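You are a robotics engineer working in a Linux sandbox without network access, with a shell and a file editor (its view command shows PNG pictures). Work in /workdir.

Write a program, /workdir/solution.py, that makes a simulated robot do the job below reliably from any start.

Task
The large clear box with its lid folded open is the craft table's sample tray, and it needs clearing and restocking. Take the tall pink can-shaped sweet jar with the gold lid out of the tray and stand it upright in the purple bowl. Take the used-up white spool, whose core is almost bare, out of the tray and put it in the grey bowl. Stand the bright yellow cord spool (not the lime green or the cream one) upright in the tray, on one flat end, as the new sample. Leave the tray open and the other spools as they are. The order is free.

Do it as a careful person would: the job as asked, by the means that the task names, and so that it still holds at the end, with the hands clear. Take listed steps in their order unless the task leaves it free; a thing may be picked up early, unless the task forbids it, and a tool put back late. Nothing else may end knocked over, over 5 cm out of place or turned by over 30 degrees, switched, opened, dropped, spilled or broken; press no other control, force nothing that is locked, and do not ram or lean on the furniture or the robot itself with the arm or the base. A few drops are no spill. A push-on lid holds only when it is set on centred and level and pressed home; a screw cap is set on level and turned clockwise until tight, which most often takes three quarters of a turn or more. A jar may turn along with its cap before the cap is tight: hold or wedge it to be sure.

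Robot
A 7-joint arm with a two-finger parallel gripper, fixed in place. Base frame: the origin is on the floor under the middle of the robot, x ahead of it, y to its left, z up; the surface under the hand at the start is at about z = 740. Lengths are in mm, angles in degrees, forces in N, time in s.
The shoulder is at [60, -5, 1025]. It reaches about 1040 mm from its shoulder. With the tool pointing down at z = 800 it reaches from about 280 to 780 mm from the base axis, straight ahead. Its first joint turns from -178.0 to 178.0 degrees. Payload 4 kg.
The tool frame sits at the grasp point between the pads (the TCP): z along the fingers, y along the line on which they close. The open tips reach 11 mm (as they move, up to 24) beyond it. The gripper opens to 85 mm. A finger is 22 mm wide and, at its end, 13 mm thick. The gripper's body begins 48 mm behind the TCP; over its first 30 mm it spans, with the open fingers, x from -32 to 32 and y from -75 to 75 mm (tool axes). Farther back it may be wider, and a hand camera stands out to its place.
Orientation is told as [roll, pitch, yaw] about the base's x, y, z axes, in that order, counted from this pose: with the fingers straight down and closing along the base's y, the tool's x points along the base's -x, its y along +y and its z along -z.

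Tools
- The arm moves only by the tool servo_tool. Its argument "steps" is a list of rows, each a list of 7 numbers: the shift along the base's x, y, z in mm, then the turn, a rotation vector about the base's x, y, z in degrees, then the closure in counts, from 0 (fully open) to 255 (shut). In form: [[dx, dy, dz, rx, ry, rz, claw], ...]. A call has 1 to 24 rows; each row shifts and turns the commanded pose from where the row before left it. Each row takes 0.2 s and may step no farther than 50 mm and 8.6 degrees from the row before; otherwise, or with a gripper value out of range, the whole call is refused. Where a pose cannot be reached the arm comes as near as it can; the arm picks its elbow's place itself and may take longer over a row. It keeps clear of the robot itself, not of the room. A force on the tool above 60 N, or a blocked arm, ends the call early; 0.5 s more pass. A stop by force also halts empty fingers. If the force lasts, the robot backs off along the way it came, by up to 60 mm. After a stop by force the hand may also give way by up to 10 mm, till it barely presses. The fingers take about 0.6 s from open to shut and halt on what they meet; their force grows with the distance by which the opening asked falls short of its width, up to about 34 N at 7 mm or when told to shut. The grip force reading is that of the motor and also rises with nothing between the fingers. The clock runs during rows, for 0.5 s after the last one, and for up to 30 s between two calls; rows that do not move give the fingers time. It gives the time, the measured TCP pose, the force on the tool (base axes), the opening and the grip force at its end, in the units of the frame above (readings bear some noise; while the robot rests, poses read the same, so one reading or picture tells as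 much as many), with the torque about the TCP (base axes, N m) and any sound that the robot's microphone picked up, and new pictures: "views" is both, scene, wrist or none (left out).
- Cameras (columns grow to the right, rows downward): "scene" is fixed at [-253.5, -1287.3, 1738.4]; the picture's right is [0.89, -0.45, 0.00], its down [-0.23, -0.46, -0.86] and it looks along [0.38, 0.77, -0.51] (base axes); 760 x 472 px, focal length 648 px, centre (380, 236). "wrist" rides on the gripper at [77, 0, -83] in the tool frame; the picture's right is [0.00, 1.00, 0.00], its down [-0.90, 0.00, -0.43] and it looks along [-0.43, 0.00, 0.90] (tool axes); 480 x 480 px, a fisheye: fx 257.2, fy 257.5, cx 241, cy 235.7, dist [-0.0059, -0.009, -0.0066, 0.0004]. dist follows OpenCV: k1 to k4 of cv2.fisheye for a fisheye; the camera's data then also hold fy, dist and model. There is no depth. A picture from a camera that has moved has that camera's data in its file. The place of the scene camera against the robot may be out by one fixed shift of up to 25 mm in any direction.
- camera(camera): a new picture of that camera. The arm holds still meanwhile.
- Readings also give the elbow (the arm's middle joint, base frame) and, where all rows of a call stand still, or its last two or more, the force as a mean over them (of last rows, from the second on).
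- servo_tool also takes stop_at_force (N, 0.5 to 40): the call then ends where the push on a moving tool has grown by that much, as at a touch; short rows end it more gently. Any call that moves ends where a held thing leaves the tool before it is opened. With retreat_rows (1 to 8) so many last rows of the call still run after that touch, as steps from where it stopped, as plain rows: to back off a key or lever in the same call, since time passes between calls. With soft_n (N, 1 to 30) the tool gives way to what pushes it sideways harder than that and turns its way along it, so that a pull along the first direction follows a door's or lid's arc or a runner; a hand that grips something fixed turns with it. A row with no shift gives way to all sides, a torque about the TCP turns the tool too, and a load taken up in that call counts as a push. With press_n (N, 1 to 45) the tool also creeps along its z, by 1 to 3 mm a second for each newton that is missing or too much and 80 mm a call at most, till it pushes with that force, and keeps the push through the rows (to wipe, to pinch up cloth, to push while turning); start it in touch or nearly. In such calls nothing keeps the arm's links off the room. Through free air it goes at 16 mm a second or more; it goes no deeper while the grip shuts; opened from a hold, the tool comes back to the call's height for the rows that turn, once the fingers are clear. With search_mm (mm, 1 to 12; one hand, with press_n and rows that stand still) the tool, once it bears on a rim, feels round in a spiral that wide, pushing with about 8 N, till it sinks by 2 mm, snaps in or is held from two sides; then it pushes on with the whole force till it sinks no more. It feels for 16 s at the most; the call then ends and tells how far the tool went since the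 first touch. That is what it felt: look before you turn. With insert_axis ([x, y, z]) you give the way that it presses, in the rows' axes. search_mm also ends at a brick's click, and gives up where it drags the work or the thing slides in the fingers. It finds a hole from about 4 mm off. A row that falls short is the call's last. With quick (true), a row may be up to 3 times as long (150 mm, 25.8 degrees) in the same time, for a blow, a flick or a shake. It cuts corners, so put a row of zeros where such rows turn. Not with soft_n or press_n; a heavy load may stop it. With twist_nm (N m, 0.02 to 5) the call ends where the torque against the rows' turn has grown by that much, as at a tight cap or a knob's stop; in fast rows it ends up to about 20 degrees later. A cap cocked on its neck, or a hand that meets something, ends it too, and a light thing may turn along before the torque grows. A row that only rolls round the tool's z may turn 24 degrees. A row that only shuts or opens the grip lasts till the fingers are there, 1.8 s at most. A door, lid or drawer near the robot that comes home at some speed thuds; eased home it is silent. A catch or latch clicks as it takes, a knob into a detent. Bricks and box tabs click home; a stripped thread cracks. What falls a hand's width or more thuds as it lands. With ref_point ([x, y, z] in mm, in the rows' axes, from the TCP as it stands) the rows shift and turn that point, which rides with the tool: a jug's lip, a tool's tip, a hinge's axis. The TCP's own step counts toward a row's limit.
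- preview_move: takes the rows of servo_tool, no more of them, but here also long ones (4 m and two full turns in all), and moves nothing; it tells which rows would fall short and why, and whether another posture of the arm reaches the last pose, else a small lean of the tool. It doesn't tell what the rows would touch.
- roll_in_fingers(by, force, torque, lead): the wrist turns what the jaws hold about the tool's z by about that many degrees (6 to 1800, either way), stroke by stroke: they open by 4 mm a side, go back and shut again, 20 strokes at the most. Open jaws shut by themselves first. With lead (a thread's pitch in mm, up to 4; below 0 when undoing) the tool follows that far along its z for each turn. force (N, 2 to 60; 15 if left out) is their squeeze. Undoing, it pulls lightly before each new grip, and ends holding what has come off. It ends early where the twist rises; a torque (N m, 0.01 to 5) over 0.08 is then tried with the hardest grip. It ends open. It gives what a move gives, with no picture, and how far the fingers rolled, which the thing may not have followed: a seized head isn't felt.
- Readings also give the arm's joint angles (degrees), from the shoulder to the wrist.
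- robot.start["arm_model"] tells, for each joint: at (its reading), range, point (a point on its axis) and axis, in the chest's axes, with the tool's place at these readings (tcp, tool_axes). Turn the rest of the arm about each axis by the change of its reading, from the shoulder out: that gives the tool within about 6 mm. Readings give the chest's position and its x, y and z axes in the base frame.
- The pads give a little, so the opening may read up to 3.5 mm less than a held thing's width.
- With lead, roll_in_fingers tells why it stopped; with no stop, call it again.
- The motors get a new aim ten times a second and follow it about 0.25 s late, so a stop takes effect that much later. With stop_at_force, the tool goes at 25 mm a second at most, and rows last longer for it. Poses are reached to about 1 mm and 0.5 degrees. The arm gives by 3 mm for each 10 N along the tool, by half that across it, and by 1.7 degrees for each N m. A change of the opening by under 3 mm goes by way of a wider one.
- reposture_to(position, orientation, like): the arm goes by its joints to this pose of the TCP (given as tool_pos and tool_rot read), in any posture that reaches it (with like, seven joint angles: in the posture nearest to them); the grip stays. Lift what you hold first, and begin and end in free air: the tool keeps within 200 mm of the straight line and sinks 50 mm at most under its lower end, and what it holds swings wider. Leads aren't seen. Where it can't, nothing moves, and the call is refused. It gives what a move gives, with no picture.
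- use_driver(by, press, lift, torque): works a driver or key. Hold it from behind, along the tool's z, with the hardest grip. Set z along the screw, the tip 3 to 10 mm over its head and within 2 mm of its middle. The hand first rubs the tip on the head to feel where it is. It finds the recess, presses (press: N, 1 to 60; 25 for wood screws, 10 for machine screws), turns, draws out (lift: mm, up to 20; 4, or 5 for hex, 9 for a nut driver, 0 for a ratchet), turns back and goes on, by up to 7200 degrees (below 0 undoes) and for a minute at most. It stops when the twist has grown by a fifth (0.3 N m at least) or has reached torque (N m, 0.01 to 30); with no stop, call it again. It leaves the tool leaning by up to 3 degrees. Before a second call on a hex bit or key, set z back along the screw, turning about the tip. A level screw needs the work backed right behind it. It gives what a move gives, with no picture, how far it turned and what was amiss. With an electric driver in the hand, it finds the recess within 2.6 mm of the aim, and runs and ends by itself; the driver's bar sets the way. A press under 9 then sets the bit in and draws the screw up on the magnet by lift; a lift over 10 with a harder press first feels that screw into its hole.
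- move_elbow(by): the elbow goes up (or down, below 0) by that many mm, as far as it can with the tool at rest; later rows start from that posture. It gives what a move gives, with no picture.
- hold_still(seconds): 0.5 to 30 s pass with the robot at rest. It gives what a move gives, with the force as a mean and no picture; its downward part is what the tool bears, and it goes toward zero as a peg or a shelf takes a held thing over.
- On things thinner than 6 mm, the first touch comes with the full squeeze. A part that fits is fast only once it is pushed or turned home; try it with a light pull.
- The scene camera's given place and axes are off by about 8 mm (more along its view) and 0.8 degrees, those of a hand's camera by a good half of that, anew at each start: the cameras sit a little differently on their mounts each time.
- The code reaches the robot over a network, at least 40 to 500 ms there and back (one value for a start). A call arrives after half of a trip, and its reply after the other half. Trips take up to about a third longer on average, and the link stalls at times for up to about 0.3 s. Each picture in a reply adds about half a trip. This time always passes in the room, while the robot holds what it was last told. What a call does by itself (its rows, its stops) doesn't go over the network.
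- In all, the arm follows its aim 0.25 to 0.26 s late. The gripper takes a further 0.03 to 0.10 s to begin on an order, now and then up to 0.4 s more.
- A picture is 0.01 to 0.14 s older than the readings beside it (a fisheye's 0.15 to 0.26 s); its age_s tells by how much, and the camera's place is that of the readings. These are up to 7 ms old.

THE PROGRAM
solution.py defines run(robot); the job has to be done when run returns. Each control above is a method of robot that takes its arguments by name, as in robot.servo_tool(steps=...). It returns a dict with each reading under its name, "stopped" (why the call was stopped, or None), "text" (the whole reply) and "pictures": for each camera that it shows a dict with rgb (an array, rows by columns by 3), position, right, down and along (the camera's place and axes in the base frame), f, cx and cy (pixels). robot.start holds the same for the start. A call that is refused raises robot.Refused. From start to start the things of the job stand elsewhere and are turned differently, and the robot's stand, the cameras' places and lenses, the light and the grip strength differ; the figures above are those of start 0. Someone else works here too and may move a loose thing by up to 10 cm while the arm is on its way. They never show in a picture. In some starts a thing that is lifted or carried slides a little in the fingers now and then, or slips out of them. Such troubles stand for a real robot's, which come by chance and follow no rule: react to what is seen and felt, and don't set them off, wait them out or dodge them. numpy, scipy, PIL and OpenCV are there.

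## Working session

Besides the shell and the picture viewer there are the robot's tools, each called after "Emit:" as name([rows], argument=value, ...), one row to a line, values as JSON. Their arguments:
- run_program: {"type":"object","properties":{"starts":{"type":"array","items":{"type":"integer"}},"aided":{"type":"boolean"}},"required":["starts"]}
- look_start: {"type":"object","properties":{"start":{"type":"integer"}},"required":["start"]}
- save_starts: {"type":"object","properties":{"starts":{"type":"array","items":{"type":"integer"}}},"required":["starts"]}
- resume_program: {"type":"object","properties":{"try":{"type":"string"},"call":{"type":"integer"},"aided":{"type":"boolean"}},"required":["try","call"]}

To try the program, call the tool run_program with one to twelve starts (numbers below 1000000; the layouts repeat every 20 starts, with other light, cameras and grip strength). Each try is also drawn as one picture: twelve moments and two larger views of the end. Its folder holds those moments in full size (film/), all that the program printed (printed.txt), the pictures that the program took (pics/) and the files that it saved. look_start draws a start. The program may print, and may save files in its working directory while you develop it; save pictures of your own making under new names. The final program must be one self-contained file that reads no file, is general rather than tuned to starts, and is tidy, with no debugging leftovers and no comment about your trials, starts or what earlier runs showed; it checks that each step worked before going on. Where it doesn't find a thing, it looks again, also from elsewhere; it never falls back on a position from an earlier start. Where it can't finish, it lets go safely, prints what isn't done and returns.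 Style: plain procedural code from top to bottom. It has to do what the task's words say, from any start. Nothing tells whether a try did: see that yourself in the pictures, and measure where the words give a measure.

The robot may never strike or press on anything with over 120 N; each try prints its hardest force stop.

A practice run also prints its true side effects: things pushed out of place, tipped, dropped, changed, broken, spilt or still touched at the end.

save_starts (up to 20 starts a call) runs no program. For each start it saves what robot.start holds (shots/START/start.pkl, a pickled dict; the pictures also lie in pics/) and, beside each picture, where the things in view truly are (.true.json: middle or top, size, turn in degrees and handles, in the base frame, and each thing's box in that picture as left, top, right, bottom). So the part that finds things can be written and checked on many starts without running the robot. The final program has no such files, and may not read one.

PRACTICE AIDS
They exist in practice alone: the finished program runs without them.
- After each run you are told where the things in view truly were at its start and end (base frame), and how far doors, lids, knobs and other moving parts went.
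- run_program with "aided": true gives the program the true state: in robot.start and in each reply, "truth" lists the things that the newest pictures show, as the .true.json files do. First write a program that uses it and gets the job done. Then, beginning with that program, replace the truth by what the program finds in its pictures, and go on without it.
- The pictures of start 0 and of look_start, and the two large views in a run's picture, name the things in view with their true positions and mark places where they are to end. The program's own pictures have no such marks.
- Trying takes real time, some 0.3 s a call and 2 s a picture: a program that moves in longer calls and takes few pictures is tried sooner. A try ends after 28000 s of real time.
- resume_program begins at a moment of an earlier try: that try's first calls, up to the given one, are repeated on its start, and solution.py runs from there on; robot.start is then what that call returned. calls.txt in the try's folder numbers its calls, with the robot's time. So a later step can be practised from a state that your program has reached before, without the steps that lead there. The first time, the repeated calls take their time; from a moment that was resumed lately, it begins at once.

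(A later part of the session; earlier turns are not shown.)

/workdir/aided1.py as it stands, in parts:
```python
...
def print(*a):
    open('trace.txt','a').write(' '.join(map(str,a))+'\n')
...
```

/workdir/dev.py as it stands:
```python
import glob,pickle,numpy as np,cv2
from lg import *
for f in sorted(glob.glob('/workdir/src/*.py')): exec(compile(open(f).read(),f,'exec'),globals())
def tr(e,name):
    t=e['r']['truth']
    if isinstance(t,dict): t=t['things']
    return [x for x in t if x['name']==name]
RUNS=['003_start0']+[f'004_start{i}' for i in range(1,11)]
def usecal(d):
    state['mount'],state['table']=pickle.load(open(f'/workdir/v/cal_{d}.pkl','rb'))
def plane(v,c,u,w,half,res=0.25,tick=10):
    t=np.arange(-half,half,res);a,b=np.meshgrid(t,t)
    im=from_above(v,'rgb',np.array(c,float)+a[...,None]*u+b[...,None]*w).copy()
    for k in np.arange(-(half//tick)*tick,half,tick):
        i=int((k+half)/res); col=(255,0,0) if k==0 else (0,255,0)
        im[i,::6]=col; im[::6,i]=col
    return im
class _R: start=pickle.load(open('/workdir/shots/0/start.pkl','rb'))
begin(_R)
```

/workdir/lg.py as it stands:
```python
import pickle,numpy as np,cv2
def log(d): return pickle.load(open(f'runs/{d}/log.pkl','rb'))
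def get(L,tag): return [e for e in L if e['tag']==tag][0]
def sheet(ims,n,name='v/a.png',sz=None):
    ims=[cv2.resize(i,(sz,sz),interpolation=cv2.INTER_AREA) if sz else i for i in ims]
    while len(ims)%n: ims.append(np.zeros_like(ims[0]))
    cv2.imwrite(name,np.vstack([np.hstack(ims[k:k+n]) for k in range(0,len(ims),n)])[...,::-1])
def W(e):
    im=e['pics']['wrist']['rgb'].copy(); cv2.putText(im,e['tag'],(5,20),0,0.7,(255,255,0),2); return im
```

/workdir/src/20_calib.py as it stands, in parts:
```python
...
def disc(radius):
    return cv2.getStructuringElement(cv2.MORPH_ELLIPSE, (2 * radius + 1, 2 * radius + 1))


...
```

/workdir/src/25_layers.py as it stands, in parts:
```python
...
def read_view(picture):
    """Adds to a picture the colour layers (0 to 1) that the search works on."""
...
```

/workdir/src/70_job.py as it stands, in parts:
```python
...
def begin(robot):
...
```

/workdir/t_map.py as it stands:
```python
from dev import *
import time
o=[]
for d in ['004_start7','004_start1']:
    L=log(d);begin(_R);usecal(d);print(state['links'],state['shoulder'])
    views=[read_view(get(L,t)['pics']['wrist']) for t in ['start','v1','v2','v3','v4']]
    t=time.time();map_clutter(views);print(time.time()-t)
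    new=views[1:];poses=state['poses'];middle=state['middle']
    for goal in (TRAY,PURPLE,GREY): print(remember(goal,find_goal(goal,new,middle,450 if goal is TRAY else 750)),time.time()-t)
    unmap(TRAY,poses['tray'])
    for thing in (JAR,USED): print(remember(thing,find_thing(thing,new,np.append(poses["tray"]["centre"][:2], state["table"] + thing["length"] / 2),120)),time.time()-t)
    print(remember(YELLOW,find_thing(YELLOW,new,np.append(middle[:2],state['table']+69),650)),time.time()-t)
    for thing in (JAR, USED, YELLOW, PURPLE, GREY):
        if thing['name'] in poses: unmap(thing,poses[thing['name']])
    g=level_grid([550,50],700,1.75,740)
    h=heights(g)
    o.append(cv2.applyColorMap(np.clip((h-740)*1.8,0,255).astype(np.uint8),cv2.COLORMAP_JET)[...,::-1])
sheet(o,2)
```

```bash
cd /workdir && for f in src/50* src/60*; do echo "#### $f"; cat $f; done
```

```text
#### src/50_plan.py
# ---------------------------------------------------------------- planning

def box_points(x, y, z, spacing):
    """Points on the faces of a box."""
    ticks = [np.linspace(low, high, int(np.ceil((high - low) / spacing)) + 1) for low, high in (x, y, z)]
    points = np.stack(np.meshgrid(*ticks, indexing="ij"), -1)
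    on_face = np.ones(points.shape[:3], bool)
    on_face[1:-1, 1:-1, 1:-1] = False
    return points[on_face]


def tip_reach(opening):
    """How far the fingertips reach beyond the grasp point; they swing forward as they close."""
    return np.sqrt(57.0 ** 2 - (opening / 2 - 5) ** 2) - 32


def hand_points(opening):
    """Points on the fingers, their links, the gripper's body and the camera, in tool axes."""
    inner, tip = opening / 2, tip_reach(opening)
    finger = np.concatenate([box_points((-11, 11), (inner, inner + 13), (tip - 36, tip), 4.5),
                             box_points((-15, 15), (inner, inner + 31), (-48, tip - 38), 7)])
    return np.concatenate([finger, finger * [1, -1, 1],
                           box_points((-32, 32), (-45, 45), (-78, -48), 11),
                           box_points((-18, 18), (-inner - 32, inner + 32), (-78, -48), 14),
                           box_points((-68, 45), (-42, 42), (-130, -80), 20),
                           box_points((55, 100), (-22, 22), (-110, -68), 12),
                           box_points((-47, 100), (-47, 47), (-190, -135), 28)])


def thing_points(thing, centre, axis):
    u, v = across(axis)
    around = np.linspace(0, 2 * np.pi, 32, endpoint=False)[:, None]
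    ring = thing["radius"] * (np.cos(around) * u + np.sin(around) * v)
    return np.concatenate([centre + h * thing["length"] * axis + k * ring
                           for h in np.linspace(-0.5, 0.5, 7) for k in ((1, 0.5) if abs(h) == 0.5 else (1,))])


def distance_to_thing(thing, pose, points):
    along = (points - pose["centre"]) @ pose["axis"]
    out = np.linalg.norm(points - pose["centre"] - along[:, None] * pose["axis"], axis=1)
    return box_distance(np.column_stack([out, along]), [thing["radius"], thing["length"] / 2])


def angles_of(position, frame):
    """Roll, pitch and yaw, with the yaw counted so that the wrist stays off its stop."""
    roll, pitch, yaw = Rotation.from_matrix(frame @ FINGERS_DOWN).as_euler("xyz", degrees=True)
    easy = easy_yaw(position)
    return np.array([roll, pitch, easy + wrap(yaw - easy)])


def easy_yaw(position):
    """The yaw at which the last joint stands in the middle of its range."""
    return 180 + bearing(position - state["shoulder"])


def wrist_turn(position, frame):
    return abs(angles_of(position, frame)[2] - easy_yaw(position))


def in_reach(position, frame):
    upper, fore, hand = state["links"]
    wrist = position - hand * frame[:, 2] - state["shoulder"]
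    span = np.linalg.norm(wrist)
    bend = np.degrees(np.arccos(np.clip((span ** 2 - upper ** 2 - fore ** 2) / (2 * upper * fore), -1, 1)))
    if not 22 < bend < 142.5 or np.hypot(wrist[0], wrist[1]) < 110 or wrist_turn(position, frame) > 158:
        return False
    dip = np.degrees(np.arccos((span ** 2 + fore ** 2 - upper ** 2) / (2 * span * fore)))
    return angle_between(turn(np.cross(UP, wrist), dip) @ wrist, frame[:, 2]) < 110


def between(start, end, step, swing=7.5):
    """Poses from start to end, without the first, at most step mm and swing degrees apart."""
    a, b = angles_of(*start), angles_of(*end)
    count = int(max(1, np.ceil(np.linalg.norm(end[0] - start[0]) / step),
                    np.ceil((np.linalg.norm((b - a)[1:]) + abs(b - a)[0]) / swing)))
    return [(start[0] + (end[0] - start[0]) * s,
             Rotation.from_euler("xyz", a + (b - a) * s, degrees=True).as_matrix() @ FINGERS_DOWN)
            for s in np.arange(1, count + 1) / count]


def route(start, end, opening, load=None):
    """Poses from start to end, or to just above it, that pass over everything on the table.
    With a load the way keeps low, so that a slip ends in a short fall. None if out of reach."""
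    points = hand_points(opening)
    if load:
        points = np.concatenate([points, thing_points(load["thing"], load["centre"], load["axis"])])
    poses = [start] + between(start, end, 8.0, 2.0)
    places = np.array([position for position, _ in poses])
    step = 2.5
    grid = level_grid((start[0] + end[0]) / 2, level_distance(start[0], end[0]) / 2 + 250, step, 0.0)
    top = heights(grid, load and load["thing"]).astype(np.float32)
    tight, wide = cv2.dilate(top, disc(1)), cv2.dilate(top, disc(4))
    need = np.zeros(len(poses))
    for i, (position, frame) in enumerate(poses):
        spread = points @ frame.T
        index = np.rint((spread + position - grid[0, 0])[:, :2] / step).astype(int)
        under = tight if load and level_distance(position, start[0]) < 30 else wide
        need[i] = (under[index[:, 0], index[:, 1]] - spread[:, 2]).max() + (CARRY_GAP if load else TRAVEL_GAP)
    need[-1] = max(need[-1], end[0][2])
    if not load:
        need = np.maximum(need, places[:, 2])
    apart = np.abs(np.subtract.outer(*[np.arange(len(poses))] * 2))
    need = (need - 4.5 * np.maximum(apart - 1, 0)).max(1)
    need = np.maximum(need, start[0][2] - 10.0 * apart[0])
    way = [(np.append(position[:2], z), frame) for (position, frame), z in zip(poses, need)]
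    if not all(in_reach(*pose) for pose in way[3::3] + way[-1:]):
        return None
    rise = between(start, way[0], 25.0) + [way[0]] if way[0][0][2] > start[0][2] + 1 else []
    return rise + way[3:-1:3] + way[-1:] + (between(way[-1], end, 25.0) if not load else [])


def opening_for(thing):
    return min(WIDEST, 2 * thing["radius"] + 16)


def setting_upright(axis):
    """The least turn that makes an axis point up."""
    return turn(np.cross(axis, UP), angle_between(axis, UP))


def plan_grasp(thing, pose):
    """The tool's pose for gripping the thing: in reach, with room for the hand,
    and such that the hand need not lean far to stand the thing up. None if there is none."""
    room = room_near(pose["centre"], thing)
    wide, shut = hand_points(opening_for(thing)), hand_points(2 * thing["radius"])
    palm = wide[wide[:, 2] <= -48]
    lean = angle_between(pose["axis"], UP)
    axes = [pose["axis"], -pose["axis"]] if thing is YELLOW and lean > 60 else [pose["axis"]]
    if lean < 8:
        yaws, tilts, lifts = range(0, 360, 6), (0, 12, 24, 30, 35, 40), (0,)
    else:
        yaws, tilts, lifts = bearing(pose["axis"]) + np.array([0, 180]), range(-55, 56, 5), (0, 4, 8)
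    depths = thing["depths"] if lean < 50 else (65, 52, 42, 36, 30, 24) if thing is JAR else (23,)
    best = (np.inf, None)
    for axis, yaw, tilt in itertools.product(axes, yaws, tilts):
        frame = hand_frame(yaw, tilt)
        later = angle_between((setting_upright(axis) @ frame)[:, 2], -UP) if thing["must_stand"] else abs(tilt)
        for (rank, depth), lift in itertools.product(enumerate(depths), lifts):
            position = pose["centre"] + axis * (thing["length"] / 2 - depth) + UP * lift
            cost = (0.6 * rank + 0.25 * lift + 0.03 * abs(tilt) + 0.03 * later + 0.25 * max(later - 50, 0)
                    + 0.01 * wrist_turn(position, frame))
            if cost - 9 > best[0] or not (in_reach(position, frame) and in_reach(position + 60 * UP, frame)):
                continue
            if distance_to_thing(thing, pose, position + palm @ frame.T).min() < 4:
                continue
            free = room(position + np.concatenate([wide, shut]) @ frame.T).min()
            cost += 3 * max(3 - free, 0) - min(free, 9)
            if free > 0 and cost < best[0]:
                best = (cost, (position, frame), axis)
    return best[1] and {"pose": best[1], "axis": best[2]}


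def plan_set_down(load, foot, frames, lean_cost=0.0):
    """The way to just above a place, and the tool's pose with the load resting there.
    Of the given tool frames, each at any yaw, the one with most room is taken. None if there is none."""
    thing, start = load["thing"], state["aim"]
    room = room_near(foot, thing)
    hand, body = hand_points(opening_for(thing)), thing_points(thing, load["centre"], load["axis"])
    options = []
    for (rank, level), yaw in itertools.product(enumerate(frames), range(0, 360, 10)):
        frame = turn(UP, yaw) @ level
        position = foot - frame @ load["centre"] * [1, 1, 0] - UP * (body @ frame.T)[:, 2].min()
        if not in_reach(position, frame):
            continue
        free = room(position + hand @ frame.T).min()
        swing = abs(angles_of(position, frame)[2] - angles_of(*start)[2])
        if free > 0:
            options.append((3 * rank + 0.015 * swing + 0.005 * wrist_turn(position, frame) - min(free, 10)
                            + lean_cost * abs(wrap(bearing(frame @ load["axis"]) - easy_yaw(position) + 180)),
                            position, frame))
    for _, position, frame in sorted(options, key=lambda option: option[0])[:12]:
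        way = route(start, (position, frame), state["reading"]["finger_gap"], load)
        if way:
            return {"way": way, "rest": (position, frame)}
    return None


def free_spots(thing, near):
    """Places on the bare table with room all round, in easy reach, the nearest first."""
    step = 10.0
    grid = level_grid(near, 400, step, state["table"])
    taken = (heights(grid, thing) > state["table"] + 12) | (map_value("bare", grid) < 0.3)
    room = distance_transform_edt(np.pad(~taken, 1))[1:-1, 1:-1] * step
    out = level_distance(grid, state["shoulder"])
    cost = level_distance(grid, near) + 4 * np.maximum(110 - room, 0) + 2 * np.maximum(370 - out, 0)
    cost[(room < thing["length"] / 2 + 20) | (out > 680)] = np.inf
    spots = []
    while len(spots) < 4 and np.isfinite(cost.min()):
        spots.append(grid[np.unravel_index(cost.argmin(), cost.shape)])
        cost[level_distance(grid, spots[-1]) < 70] = np.inf
    return spots
#### src/60_move.py
# ---------------------------------------------------------------- moving

def measured():
    reading = state["reading"]
    frame = Rotation.from_euler("xyz", reading["tool_rot"], degrees=True).as_matrix() @ FINGERS_DOWN
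    return np.array(reading["tool_pos"], float), frame


def follow(robot, poses, opening, look=False, **options):
    """Takes the tool through the poses. True if it got to the last one.
    With look, it comes to rest there and state["view"] is the new picture."""
    closure = int(round(255 * (1 - opening / WIDEST)))
    rows, (position, frame) = [], state["aim"]
    for to, to_frame in poses + poses[-1:] * look:
        shift, swing = to - position, Rotation.from_matrix(to_frame @ frame.T).as_rotvec(degrees=True)
        parts = int(max(np.linalg.norm(shift) / 49, np.linalg.norm(swing) / 8.5)) + 1
        rows += [[*(shift / parts).tolist(), *(swing / parts).tolist(), closure]] * parts
        position, frame = to, to_frame
    state["opening"] = opening
    for first in range(0, len(rows), 24):
        shown = look and first + 24 >= len(rows)
        state["reading"] = robot.servo_tool(steps=rows[first:first + 24], views="wrist" if shown else "none", **options)
        if state["reading"]["stopped"]:
            break
    if state["reading"]["stopped"] or np.linalg.norm(measured()[0] - position) > 8:
        state["aim"] = measured()
        return False
    state["aim"] = (position, frame)
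    if look:
        state["view"] = read_view(state["reading"]["pictures"]["wrist"])
    return True


def shift(robot, by, opening, step=25.0, **options):
    position, frame = state["aim"]
    return follow(robot, between((position, frame), (position + by, frame), step), opening, **options)


def set_fingers(robot, opening):
    follow(robot, [state["aim"]] * 3, opening)


def holding():
    return state["opening"] == 0 and state["reading"]["finger_gap"] > 20


def reposture(robot, position, frame):
    """Swings the empty hand to a pose high over the table, with the elbow up."""
    height = state["table"] + 260
    if state["aim"][0][2] < height - 5:
        inward = unit((state["shoulder"] - state["aim"][0]) * [1, 1, 0])
        far = max(level_distance(state["aim"][0], state["shoulder"]) - 700, 0)
        shift(robot, UP * min(70, height - state["aim"][0][2]), state["opening"])
        shift(robot, UP * (height - state["aim"][0][2]) + inward * far, state["opening"], step=40.0)
    position = np.append(position[:2], max(position[2], height))
    roll, pitch, yaw = angles_of(position, frame)
    like = [easy_yaw(position) - 180, 20, 0, 100, 0, 60, yaw - easy_yaw(position)]
    try:
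        state["reading"] = robot.reposture_to(position=position.tolist(), like=[float(a) for a in like],
                                              orientation=[float(roll), float(pitch), float(wrap(yaw))])
    except robot.Refused:
        return
    state["aim"] = measured()


def travel(robot, position, frame, opening):
    """Takes the empty hand to a pose and takes a picture there. True if it got there."""
    way = route(state["aim"], (position, frame), WIDEST if opening != state["opening"] else opening)
    if way and opening > state["opening"]:
        follow(robot, way[:len(way) // 2 + 1], state["opening"])
        way = way[len(way) // 2:]
    if way and follow(robot, way, opening, look=True):
        return True
    reposture(robot, position, frame)
    way = route(state["aim"], (position, frame), opening)
    return bool(way) and follow(robot, way, opening, look=True)


def viewpoint(target, side, height):
    """A pose of the tool from which the camera has a place in clear view, from a little to one side."""
    out = unit((target - state["shoulder"]) * [1, 1, 0])
    far = ramp(level_distance(target, state["shoulder"]), 420, 760)
    frame = hand_frame(easy_yaw(target), 36 * far)
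    position = target + side * np.cross(UP, out) - out * (15 + 150 * far)
    position[2] = state["table"] + height
    for _ in range(40):
        if in_reach(position, frame):
            break
        position += out * (10 if far < 0.5 else -10)
    return position, frame


def look_at(robot, target, height=195.0, side=55.0):
    """Two pictures of a place, from left and right."""
    if np.dot(np.cross(UP, target - state["shoulder"]), state["aim"][0] - target) < 0:
        side = -side
    if abs(state["reading"]["joint angles"][2]) > 60:
        reposture(robot, *viewpoint(target, side, height))
    return [state["view"] for s in (side, -side) if travel(robot, *viewpoint(target, s, height), WIDEST)]
```

```bash
cd /workdir && for f in src/70*; do echo "#### $f"; cat $f; done
```

```text
#### src/70_job.py
# ---------------------------------------------------------------- the job

def begin(robot):
    model = robot.start["arm_model"]
    shoulder, elbow, wrist, tool = (np.array(p) for p in (*model["point"][1::2], model["tcp"]))
    state.clear()
    state.update(reading=robot.start, opening=WIDEST, mount=np.zeros(6), table=740.0, poses={}, neighbours=[],
                 shoulder=np.array(robot.start["chest position"]) + model["point"][0] * np.array([1, 1, 0]),
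                 links=[np.linalg.norm(b - a) for a, b in ((shoulder, elbow), (elbow, wrist), (wrist, tool))])
    state["aim"] = measured()
    state["middle"] = state["shoulder"] + [470, 0, 0]


def sweep(robot, aside=0.0):
    """Pictures of the whole table in front of the robot, from high up and with the hand turned every way."""
    views = []
    for ahead, left, height, yaw, tilt in ((-40, -190, 300, 100, 0), (-50, 0, 340, 180, 8),
                                           (40, 60, 280, 180, 36), (-40, 280, 300, 265, 0)):
        position = np.append(state["middle"][:2] + [ahead, left + aside], state["table"] + height)
        frame = hand_frame(yaw, tilt)
        if not views:
            reposture(robot, position, frame)
        if follow(robot, between(state["aim"], (position, frame), 45.0), WIDEST, look=True):
            views.append(state["view"])
    return views


def survey(robot):
    """Calibrates the camera, finds everything the job names and maps the rest."""
    poses, middle = state["poses"], state["middle"]
    views = [read_view(robot.start["pictures"]["wrist"])]
    calibrated = False
    for aside in (0.0, -130.0, 130.0):
        new = sweep(robot, aside)
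        views += new
        calibrated = calibrated or calibrate(views, middle) > 80
        map_clutter(views)
        for goal in (TRAY, PURPLE, GREY):
            remember(goal, poses.get(goal["name"]) or find_goal(goal, new, middle, 450 if goal is TRAY else 750))
        if "tray" in poses:
            unmap(TRAY, poses["tray"])
            for thing in (JAR, USED):
                near = np.append(poses["tray"]["centre"][:2], state["table"] + thing["length"] / 2)
                remember(thing, poses.get(thing["name"]) or find_thing(thing, new, near, 120))
        near = np.append(middle[:2], state["table"] + 1.5 * YELLOW["length"])
        remember(YELLOW, poses.get(YELLOW["name"]) or find_thing(YELLOW, new, near, 650))
        if calibrated and len(poses) == 2 * len(JOBS):
            break
    for thing in (JAR, USED, YELLOW, PURPLE, GREY):
        if thing["name"] in poses:
            unmap(thing, poses[thing["name"]])


def remember(thing, pose):
    if pose:
        state["poses"][thing["name"]] = pose
    return pose


def study(robot, thing):
    """Finds a thing from close by: first where it was last seen, then from higher up, then anywhere.
    Returns the pictures in which it was found, or None."""
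    near = state["poses"][thing["name"]]["centre"]
    find = find_thing if "depths" in thing else find_goal
    for stage in ("close", "close", "high", "all", "all"):
        if stage != "close":
            views = look_at(robot, near, 330.0, 110.0) if stage == "high" else sweep(robot)
            rough = views and find(thing, views, near, 400 if stage == "high" else 800)
            if not remember(thing, rough):
                continue
            near = rough["centre"]
        views = look_at(robot, near)
        pose = len(views) == 2 and find(thing, views, near, 170)
        if remember(thing, pose):
            if level_distance(pose["centre"], near) < 70:
                return views
            near = pose["centre"]
    return None


def has_moved(thing, pose):
    """How far the newest picture shows the thing from where it was (infinite if it is not near there).
    Its pose is brought up to date."""
    views = [state["view"]]
    now = scored(thing, views, *fit(thing, views, pose["centre"], pose["axis"], np.eye(3)[:2] * 4, rays=6000, rounds=10))
    if now["match"] < GOOD_MATCH - 0.1:
        return np.inf
    remember(thing, now)
    return level_distance(now["centre"], pose["centre"])


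def pick(robot, thing):
    """Grips the thing where it was just seen. Returns how it sits in the tool's axes, or None."""
    pose = state["poses"][thing["name"]]
    grasp = plan_grasp(thing, pose)
    if not grasp:
        return None
    (position, frame), opening = grasp["pose"], opening_for(thing)
    top = thing_points(thing, pose["centre"], pose["axis"])[:, 2].max()
    hover = np.append(position[:2], top + TRAVEL_GAP - (hand_points(opening) @ frame.T)[:, 2].min())
    if not travel(robot, hover, frame, opening) or has_moved(thing, pose) > 5:
        return None
    position = position + state["poses"][thing["name"]]["centre"] - pose["centre"]
    pose = state["poses"][thing["name"]]
    for target in (position + UP * (hover[2] - position[2] - 12), position):
        if not shift(robot, target - measured()[0] * [1, 1, 1], opening, step=5.0, stop_at_force=5,
                     look=target is position):
            return None
    if has_moved(thing, pose) > 7:
        return None
    set_fingers(robot, 0)
    widths = [2 * part[2] for part in thing["parts"]]
    if not min(widths) - 5 < state["reading"]["finger_gap"] < max(widths) + 4:
        set_fingers(robot, opening)
        return None
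    position, frame = measured()
    return {"thing": thing, "centre": frame.T @ (pose["centre"] - position) * [1, 0, 1],
            "axis": unit(frame.T @ grasp["axis"] * [1, 0, 1])}


def held_pose(load):
    position, frame = measured()
    return {"centre": position + frame @ load["centre"], "axis": frame @ load["axis"]}


def check_load(load):
    """Brings up to date how the load sits in the fingers, where the newest picture shows it has slid."""
    thing, views, (position, frame) = load["thing"], [state["view"]], measured()
    was = scored(thing, views, **held_pose(load))
    now = scored(thing, views, *fit(thing, views, was["centre"], was["axis"], frame.T[[0, 2]] * 6, frame[:, 1] * 10))
    if now["match"] > max(GOOD_MATCH, was["match"] + 0.12):
        load.update(centre=frame.T @ (now["centre"] - position), axis=frame.T @ now["axis"])


def set_down_frames(load):
    """The ways to hold the tool for setting the load down, apart from its yaw, the best first."""
    frame = state["aim"][1]
    if not load["thing"]["must_stand"]:
        return [turn(frame[:, 1], lean) @ frame for lean in (0, 15, -15, 30, -30)]
    axis = frame @ load["axis"]
    return [frame if angle_between(axis, UP) < 4 else setting_upright(axis) @ frame]


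def lower_and_release(robot, load, rest):
    """Lowers the load until it touches and lets go. False, still holding it, if it met something on the way."""
    thing = load["thing"]
    shift(robot, rest - 8 * UP - measured()[0], 0, step=5.0, stop_at_force=3)
    remember(thing, held_pose(load))
    if holding() and measured()[0][2] > rest[2] + 24:
        shift(robot, 20 * UP, 0)
        return False
    if holding():
        set_fingers(robot, opening_for(thing))
    return True


def place(robot, load, goal):
    """Carries the load to the goal, checks that the goal is still under it, and sets it down there.
    Returns False if the load is still in the hand."""
    thing, seen_here = load["thing"], False
    for _ in range(7):
        target = state["poses"][goal["name"]]
        foot = np.append(target["centre"][:2], state["table"] + goal["floor"])
        plan = plan_set_down(load, foot, set_down_frames(load))
        if not plan:
            return False
        position, frame = plan["rest"]
        if seen_here and level_distance(position, measured()[0]) < 6 and np.allclose(frame, state["aim"][1], atol=0.03):
            if lower_and_release(robot, load, position):
                return True
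            seen_here = False
            continue
        clear = UP * max(goal["length"] + CARRY_GAP - (plan["way"][-1][0][2] - position[2]) - goal["floor"], 0)
        way = route(state["aim"], (plan["way"][-1][0] + clear, frame), state["reading"]["finger_gap"], load)
        arrived = follow(robot, way or plan["way"], 0, look=True)
        for rise in (0, 70, 70):
            if arrived and rise:
                arrived = shift(robot, rise * UP, 0, look=True)
            remember(thing, held_pose(load))
            if not holding():
                return True
            if not arrived:
                break
            check_load(load)
            found = find_goal(goal, [hide(state["view"], thing, held_pose(load))], target["centre"], 130 + rise)
            seen_here = bool(remember(goal, found)) and not rise
            if found:
                break
        else:
            return False
    return False


def put_aside(robot, load):
    """Sets the load down on the bare table: standing if the hand can do that,
    else turned so that it is easier to stand up next time. False if it is still in the hand."""
    thing = load["thing"]
    spots = free_spots(thing, held_pose(load)["centre"])
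    for stand, spot in itertools.product((True, False), spots):
        for _ in range(3):
            frames = set_down_frames(load) if stand else [state["aim"][1]]
            plan = plan_set_down(load, spot, frames, 0.0 if stand else 0.1)
            if not plan:
                break
            arrived = follow(robot, plan["way"], 0, look=True)
            remember(thing, held_pose(load))
            if not holding():
                return True
            if not arrived:
                break
            before = load["axis"]
            check_load(load)
            if (not stand or angle_between(before, load["axis"]) < 8) and lower_and_release(robot, load, plan["rest"][0]):
                return True
    return False


def let_go(robot):
    """Lowers what the hand still holds onto whatever is under it, and opens."""
    if holding():
        shift(robot, UP * (state["table"] - state["aim"][0][2]), 0, step=5.0, stop_at_force=3)
        set_fingers(robot, min(WIDEST, state["reading"]["finger_gap"] + 14))


def is_in(thing, goal):
    """Whether the thing, as last seen, rests on the goal's floor, and stands upright if it has to."""
    pose, target = state["poses"][thing["name"]], state["poses"][goal["name"]]
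    lowest = thing_points(thing, pose["centre"], pose["axis"])[:, 2].min()
    if goal is TRAY:
        inside = box_distance(tray_axes(pose["centre"], target), TRAY["half"]) < -0.7 * thing["radius"]
    else:
        inside = level_distance(pose["centre"], target["centre"]) < goal["radius"] - thing["radius"]
    stands = angle_between(pose["axis"], UP) < 8 or not thing["must_stand"]
    return inside and stands and lowest < state["table"] + 18


def move_into(robot, thing, goal):
    """Gets one thing to its goal. True once the pictures show it there."""
    for tries_left in range(9, -1, -1):
        views = study(robot, thing)
        if not views:
            return False
        pose, target = state["poses"][thing["name"]], state["poses"][goal["name"]]
        if level_distance(pose["centre"], target["centre"]) < 260:
            hidden = [hide(view, thing, pose) for view in views]
            found = remember(goal, find_goal(goal, hidden, target["centre"], 170))
            if not found and is_in(thing, goal) and not study(robot, goal):
                return False
            if is_in(thing, goal):
                return True
        if not tries_left:
            break
        if thing is YELLOW and pose["centre"][2] > state["table"] + YELLOW["length"]:
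            state["neighbours"] = list(find_neighbours(views, pose))
        load = pick(robot, thing)
        if load and not (place(robot, load, goal) or put_aside(robot, load)):
            let_go(robot)
    return False


def run(robot):
    begin(robot)
    survey(robot)
    left = []
    for thing, goal in JOBS:
        missing = [part["name"] for part in (thing, goal) if part["name"] not in state["poses"]]
        if missing:
            left.append(f"the {' and the '.join(missing)} could not be found")
        elif not move_into(robot, thing, goal):
            left.append(f"the {thing['name']} is not in the {goal['name']} as asked")
    let_go(robot)
    shift(robot, UP * max(state["table"] + 220 - state["aim"][0][2], 0), state["opening"])
    print("Not done: " + "; ".join(left) + "." if left else "Done: the tray is cleared and restocked.")
```

```bash
cd /workdir && sed -i 's/_R\b/R0/g' dev.py t_map.py && python3 t_map.py
```

```text
[np.float64(420.8416566833659), np.float64(314.3353145925542), np.float64(309.50008077543373)] [  60.     0.  1024.7]
0.8784148693084717
{'centre': array([320.5       ,  60.        , 760.22839449]), 'yaw': np.float64(0.0), 'match': np.float32(1.1505578)} 6.182673454284668
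{'centre': array([389.22214402, 485.64714178, 767.72839449]), 'axis': array([0., 0., 1.]), 'match': np.float64(0.6853909637187642)} 8.891804218292236
{'centre': array([ 413.09617746, -268.45132402,  772.72839449]), 'axis': array([0., 0., 1.]), 'match': np.float64(0.7309800720441313)} 12.461982250213623
{'centre': array([317.60521702,  92.14068291, 807.93169221]), 'axis': array([0., 0., 1.]), 'match': np.float64(0.7175026811219222)} 15.68112325668335
{'centre': array([319.5265979 ,  16.79298722, 766.52903444]), 'axis': array([0., 0., 1.]), 'match': np.float64(0.8128646197993077)} 19.922605991363525
{'centre': array([881.2005309 , 164.51272422, 808.67353879]), 'axis': array([0., 0., 1.]), 'match': np.float64(0.6704461197474898)} 32.10516166687012
[np.float64(420.8416566833659), np.float64(314.3353145925542), np.float64(309.50008077543373)] [  60.     0.  1024.7]
0.8039820194244385
{'centre': array([321.        ,  10.5       , 759.57740651]), 'yaw': np.float64(-0.5), 'match': np.float32(1.1429498)} 5.874815225601196
{'centre': array([376.14922825, 335.70568814, 767.07740651]), 'axis': array([0., 0., 1.]), 'match': np.float64(0.7792320635049269)} 8.399267673492432
{'centre': array([ 453.84516187, -350.90183501,  772.07740651]), 'axis': array([0., 0., 1.]), 'match': np.float64(0.6962149337540293)} 11.598121166229248
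{'centre': array([317.8004834 ,  43.29127338, 805.36035962]), 'axis': array([0., 0., 1.]), 'match': np.float64(0.8095988936704205)} 14.651467323303223
{'centre': array([325.51647683, -32.96667265, 786.45663699]), 'axis': array([-0.93296037, -0.08637757,  0.34946225]), 'match': np.float64(0.7101767696834856)} 31.94262957572937
{'centre': array([882.32258919, 113.78554857, 808.37091618]), 'axis': array([0., 0., 1.]), 'match': np.float64(0.719956340492311)} 35.28051257133484
```

View /workdir/v/a.png

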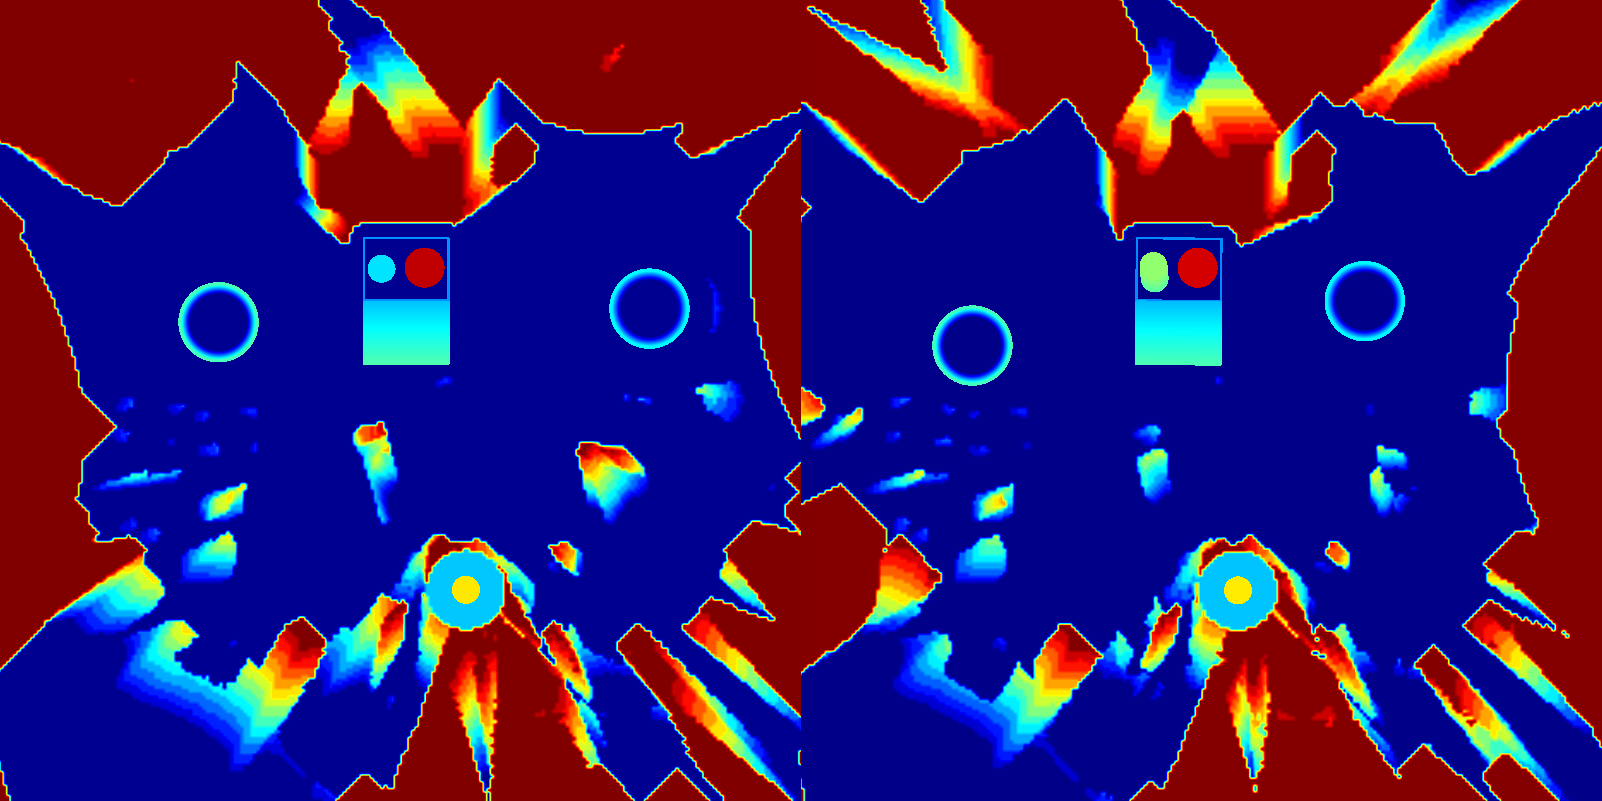

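```bash
cd /workdir && cat lg.py && python3 -c "
from dev import *
L=log('004_start1')
sheet([get(L,t)['pics']['wrist']['rgb'] for t in ['start','v1','v2','v3','v4','y_far','y_look','y_pre']],4)
for t in ['start','v1','v2','v3','v4','y_far','y_look','y_pre']: print(get(L,t)['r']['tool_pos'],get(L,t)['r']['tool_rot'])
"
```

```text
import pickle,numpy as np,cv2
def log(d): return pickle.load(open(f'runs/{d}/log.pkl','rb'))
def get(L,tag): return [e for e in L if e['tag']==tag][0]
def sheet(ims,n,name='v/a.png',sz=None):
    ims=[cv2.resize(i,(sz,sz),interpolation=cv2.INTER_AREA) if sz else i for i in ims]
    while len(ims)%n: ims.append(np.zeros_like(ims[0]))
    cv2.imwrite(name,np.vstack([np.hstack(ims[k:k+n]) for k in range(0,len(ims),n)])[...,::-1])
def W(e):
    im=e['pics']['wrist']['rgb'].copy(); cv2.putText(im,e['tag'],(5,20),0,0.7,(255,255,0),2); return im
[457.4, -293.6, 1042.7] [0.0, 0.0, 0.0]
[480.8, -0.5, 1079.8] [0.4, 10.1, -180.0]
[478.0, -121.0, 1029.2] [-0.1, 0.0, 100.0]
[561.6, 102.2, 1021.6] [0.0, 35.0, -179.9]
[479.9, 259.6, 1030.6] [0.2, 0.1, -89.9]
[712.0, 115.6, 950.8] [0.1, 34.9, 175.0]
[830.6, 115.4, 889.0] [0.0, 35.1, 175.1]
[854.6, 116.5, 854.9] [0.1, 35.0, 175.0]
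```

View /workdir/v/a.png

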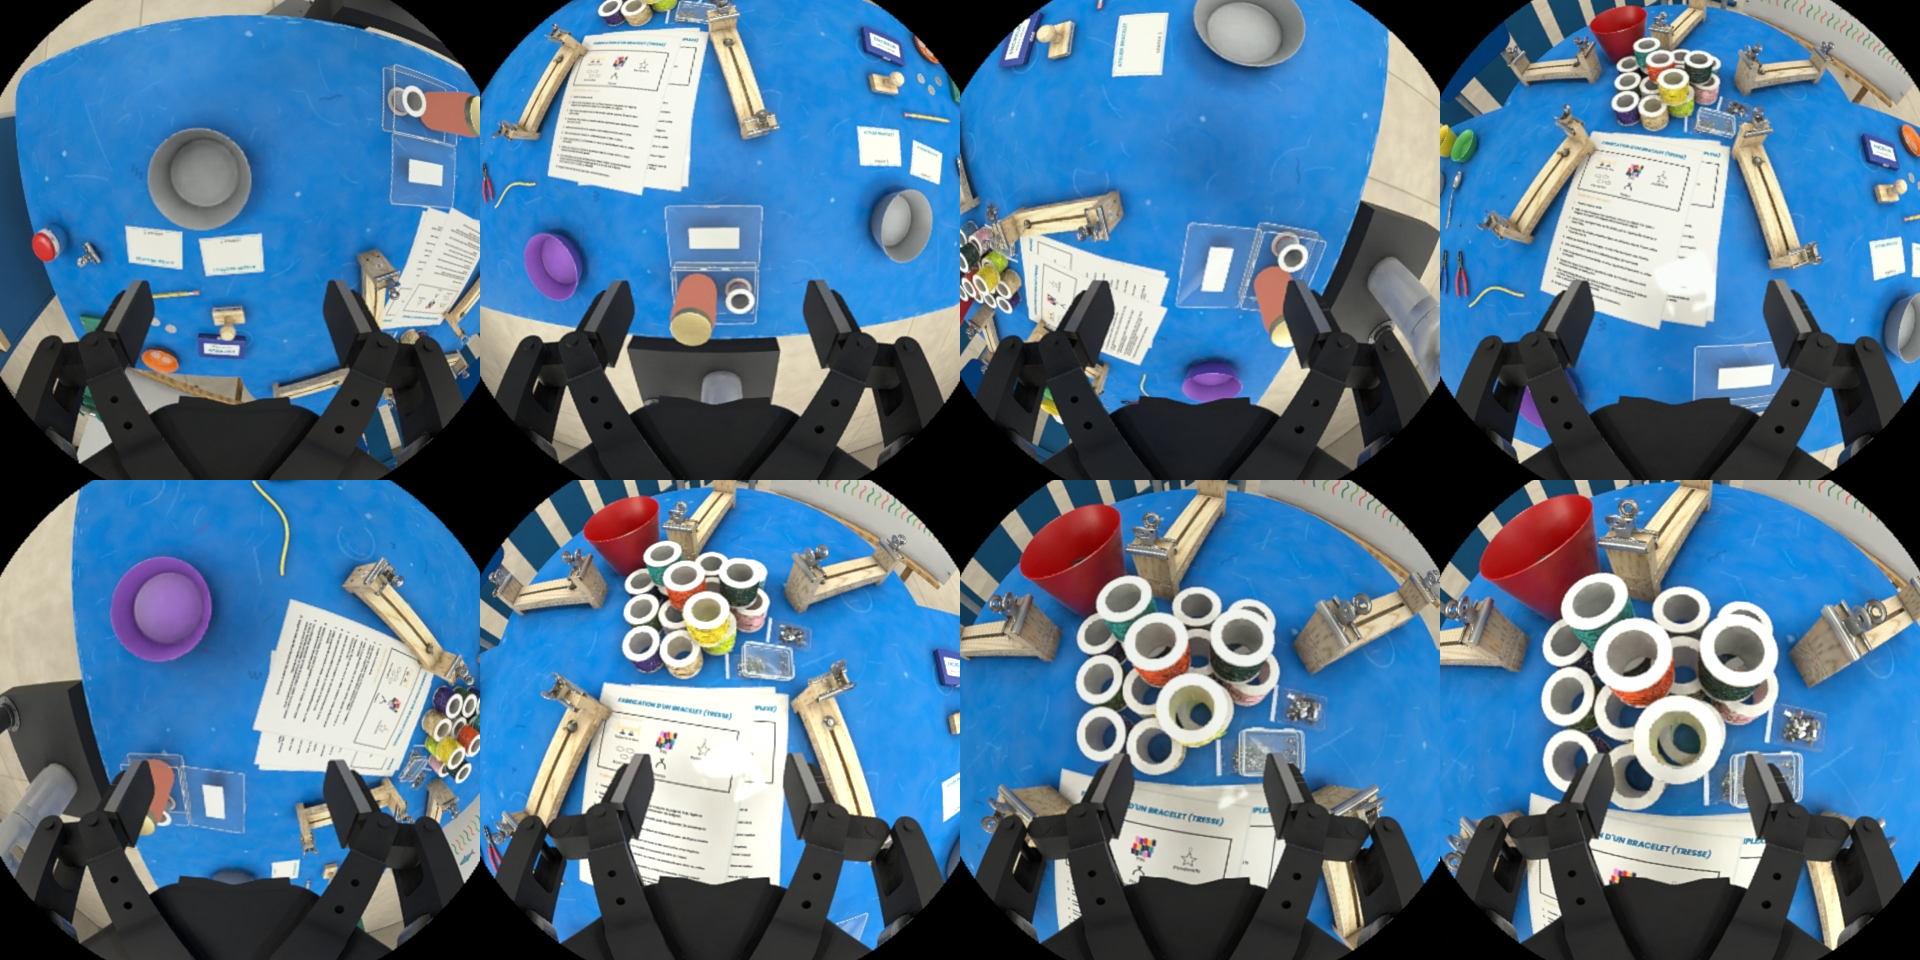

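```bash
cd /workdir && cat > t_pap.py <<'E'
from dev import *
o=[]
for d in RUNS:
    L=log(d);begin(R0);usecal(d)
    v=read_view(get(L,'v3')['pics']['wrist'])
    rgb=cv2.GaussianBlur(v['rgb'].astype(np.float32),(0,0),1)
    ratio=rgb[...,2]/(rgb[...,0]+1)
    big=cv2.morphologyEx(cv2.morphologyEx((v['white']>0.5).astype(np.uint8),cv2.MORPH_CLOSE,disc(2)),cv2.MORPH_OPEN,disc(20))>0
    p=np.median(ratio[big]);print(d,p,np.percentile(ratio[big],[1,5,95]),np.median(rgb[big],0))
    m=(ratio>p-0.06)&(v['white']>0.5)
    im=v['rgb'].copy();im[m]=(255,0,255)
    o.append(im[:360])
sheet(o,4)
E
python3 t_pap.py
```

```text
003_start0 0.9961801 [0.8585119  0.96534605 1.03025838] [249.69986 250.92493 250.31401]
004_start1 0.9547068 [0.84096478 0.92004625 0.99592874] [232.05257 231.62654 221.23512]
004_start2 0.9891627 [0.8831779  0.96103348 1.02462788] [222.35892 224.93246 220.63345]
004_start3 0.95422363 [0.84027919 0.9148453  1.01127335] [221.44125 219.26941 211.50644]
004_start4 0.9790878 [0.84817783 0.93772399 1.00550268] [243.74673 242.14828 238.64223]
004_start5 0.91883296 [0.80583353 0.88388924 0.98213993] [225.512   221.73317 207.2508 ]
004_start6 0.93660676 [0.85935456 0.90907752 0.98747372] [220.43614 212.93471 207.15936]
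004_start7 0.9750263 [0.87200506 0.9476276  1.00718194] [229.03584 228.51021 223.80219]
004_start8 0.99619436 [0.86397348 0.97858019 1.03102657] [253.25687 253.60312 253.7569 ]
004_start9 0.9772452 [0.85769157 0.94347322 1.03695613] [224.43292 227.05612 219.78455]
004_start10 0.9889897 [0.79831877 0.89638624 1.00462883] [251.63864 251.62259 249.18097]
```

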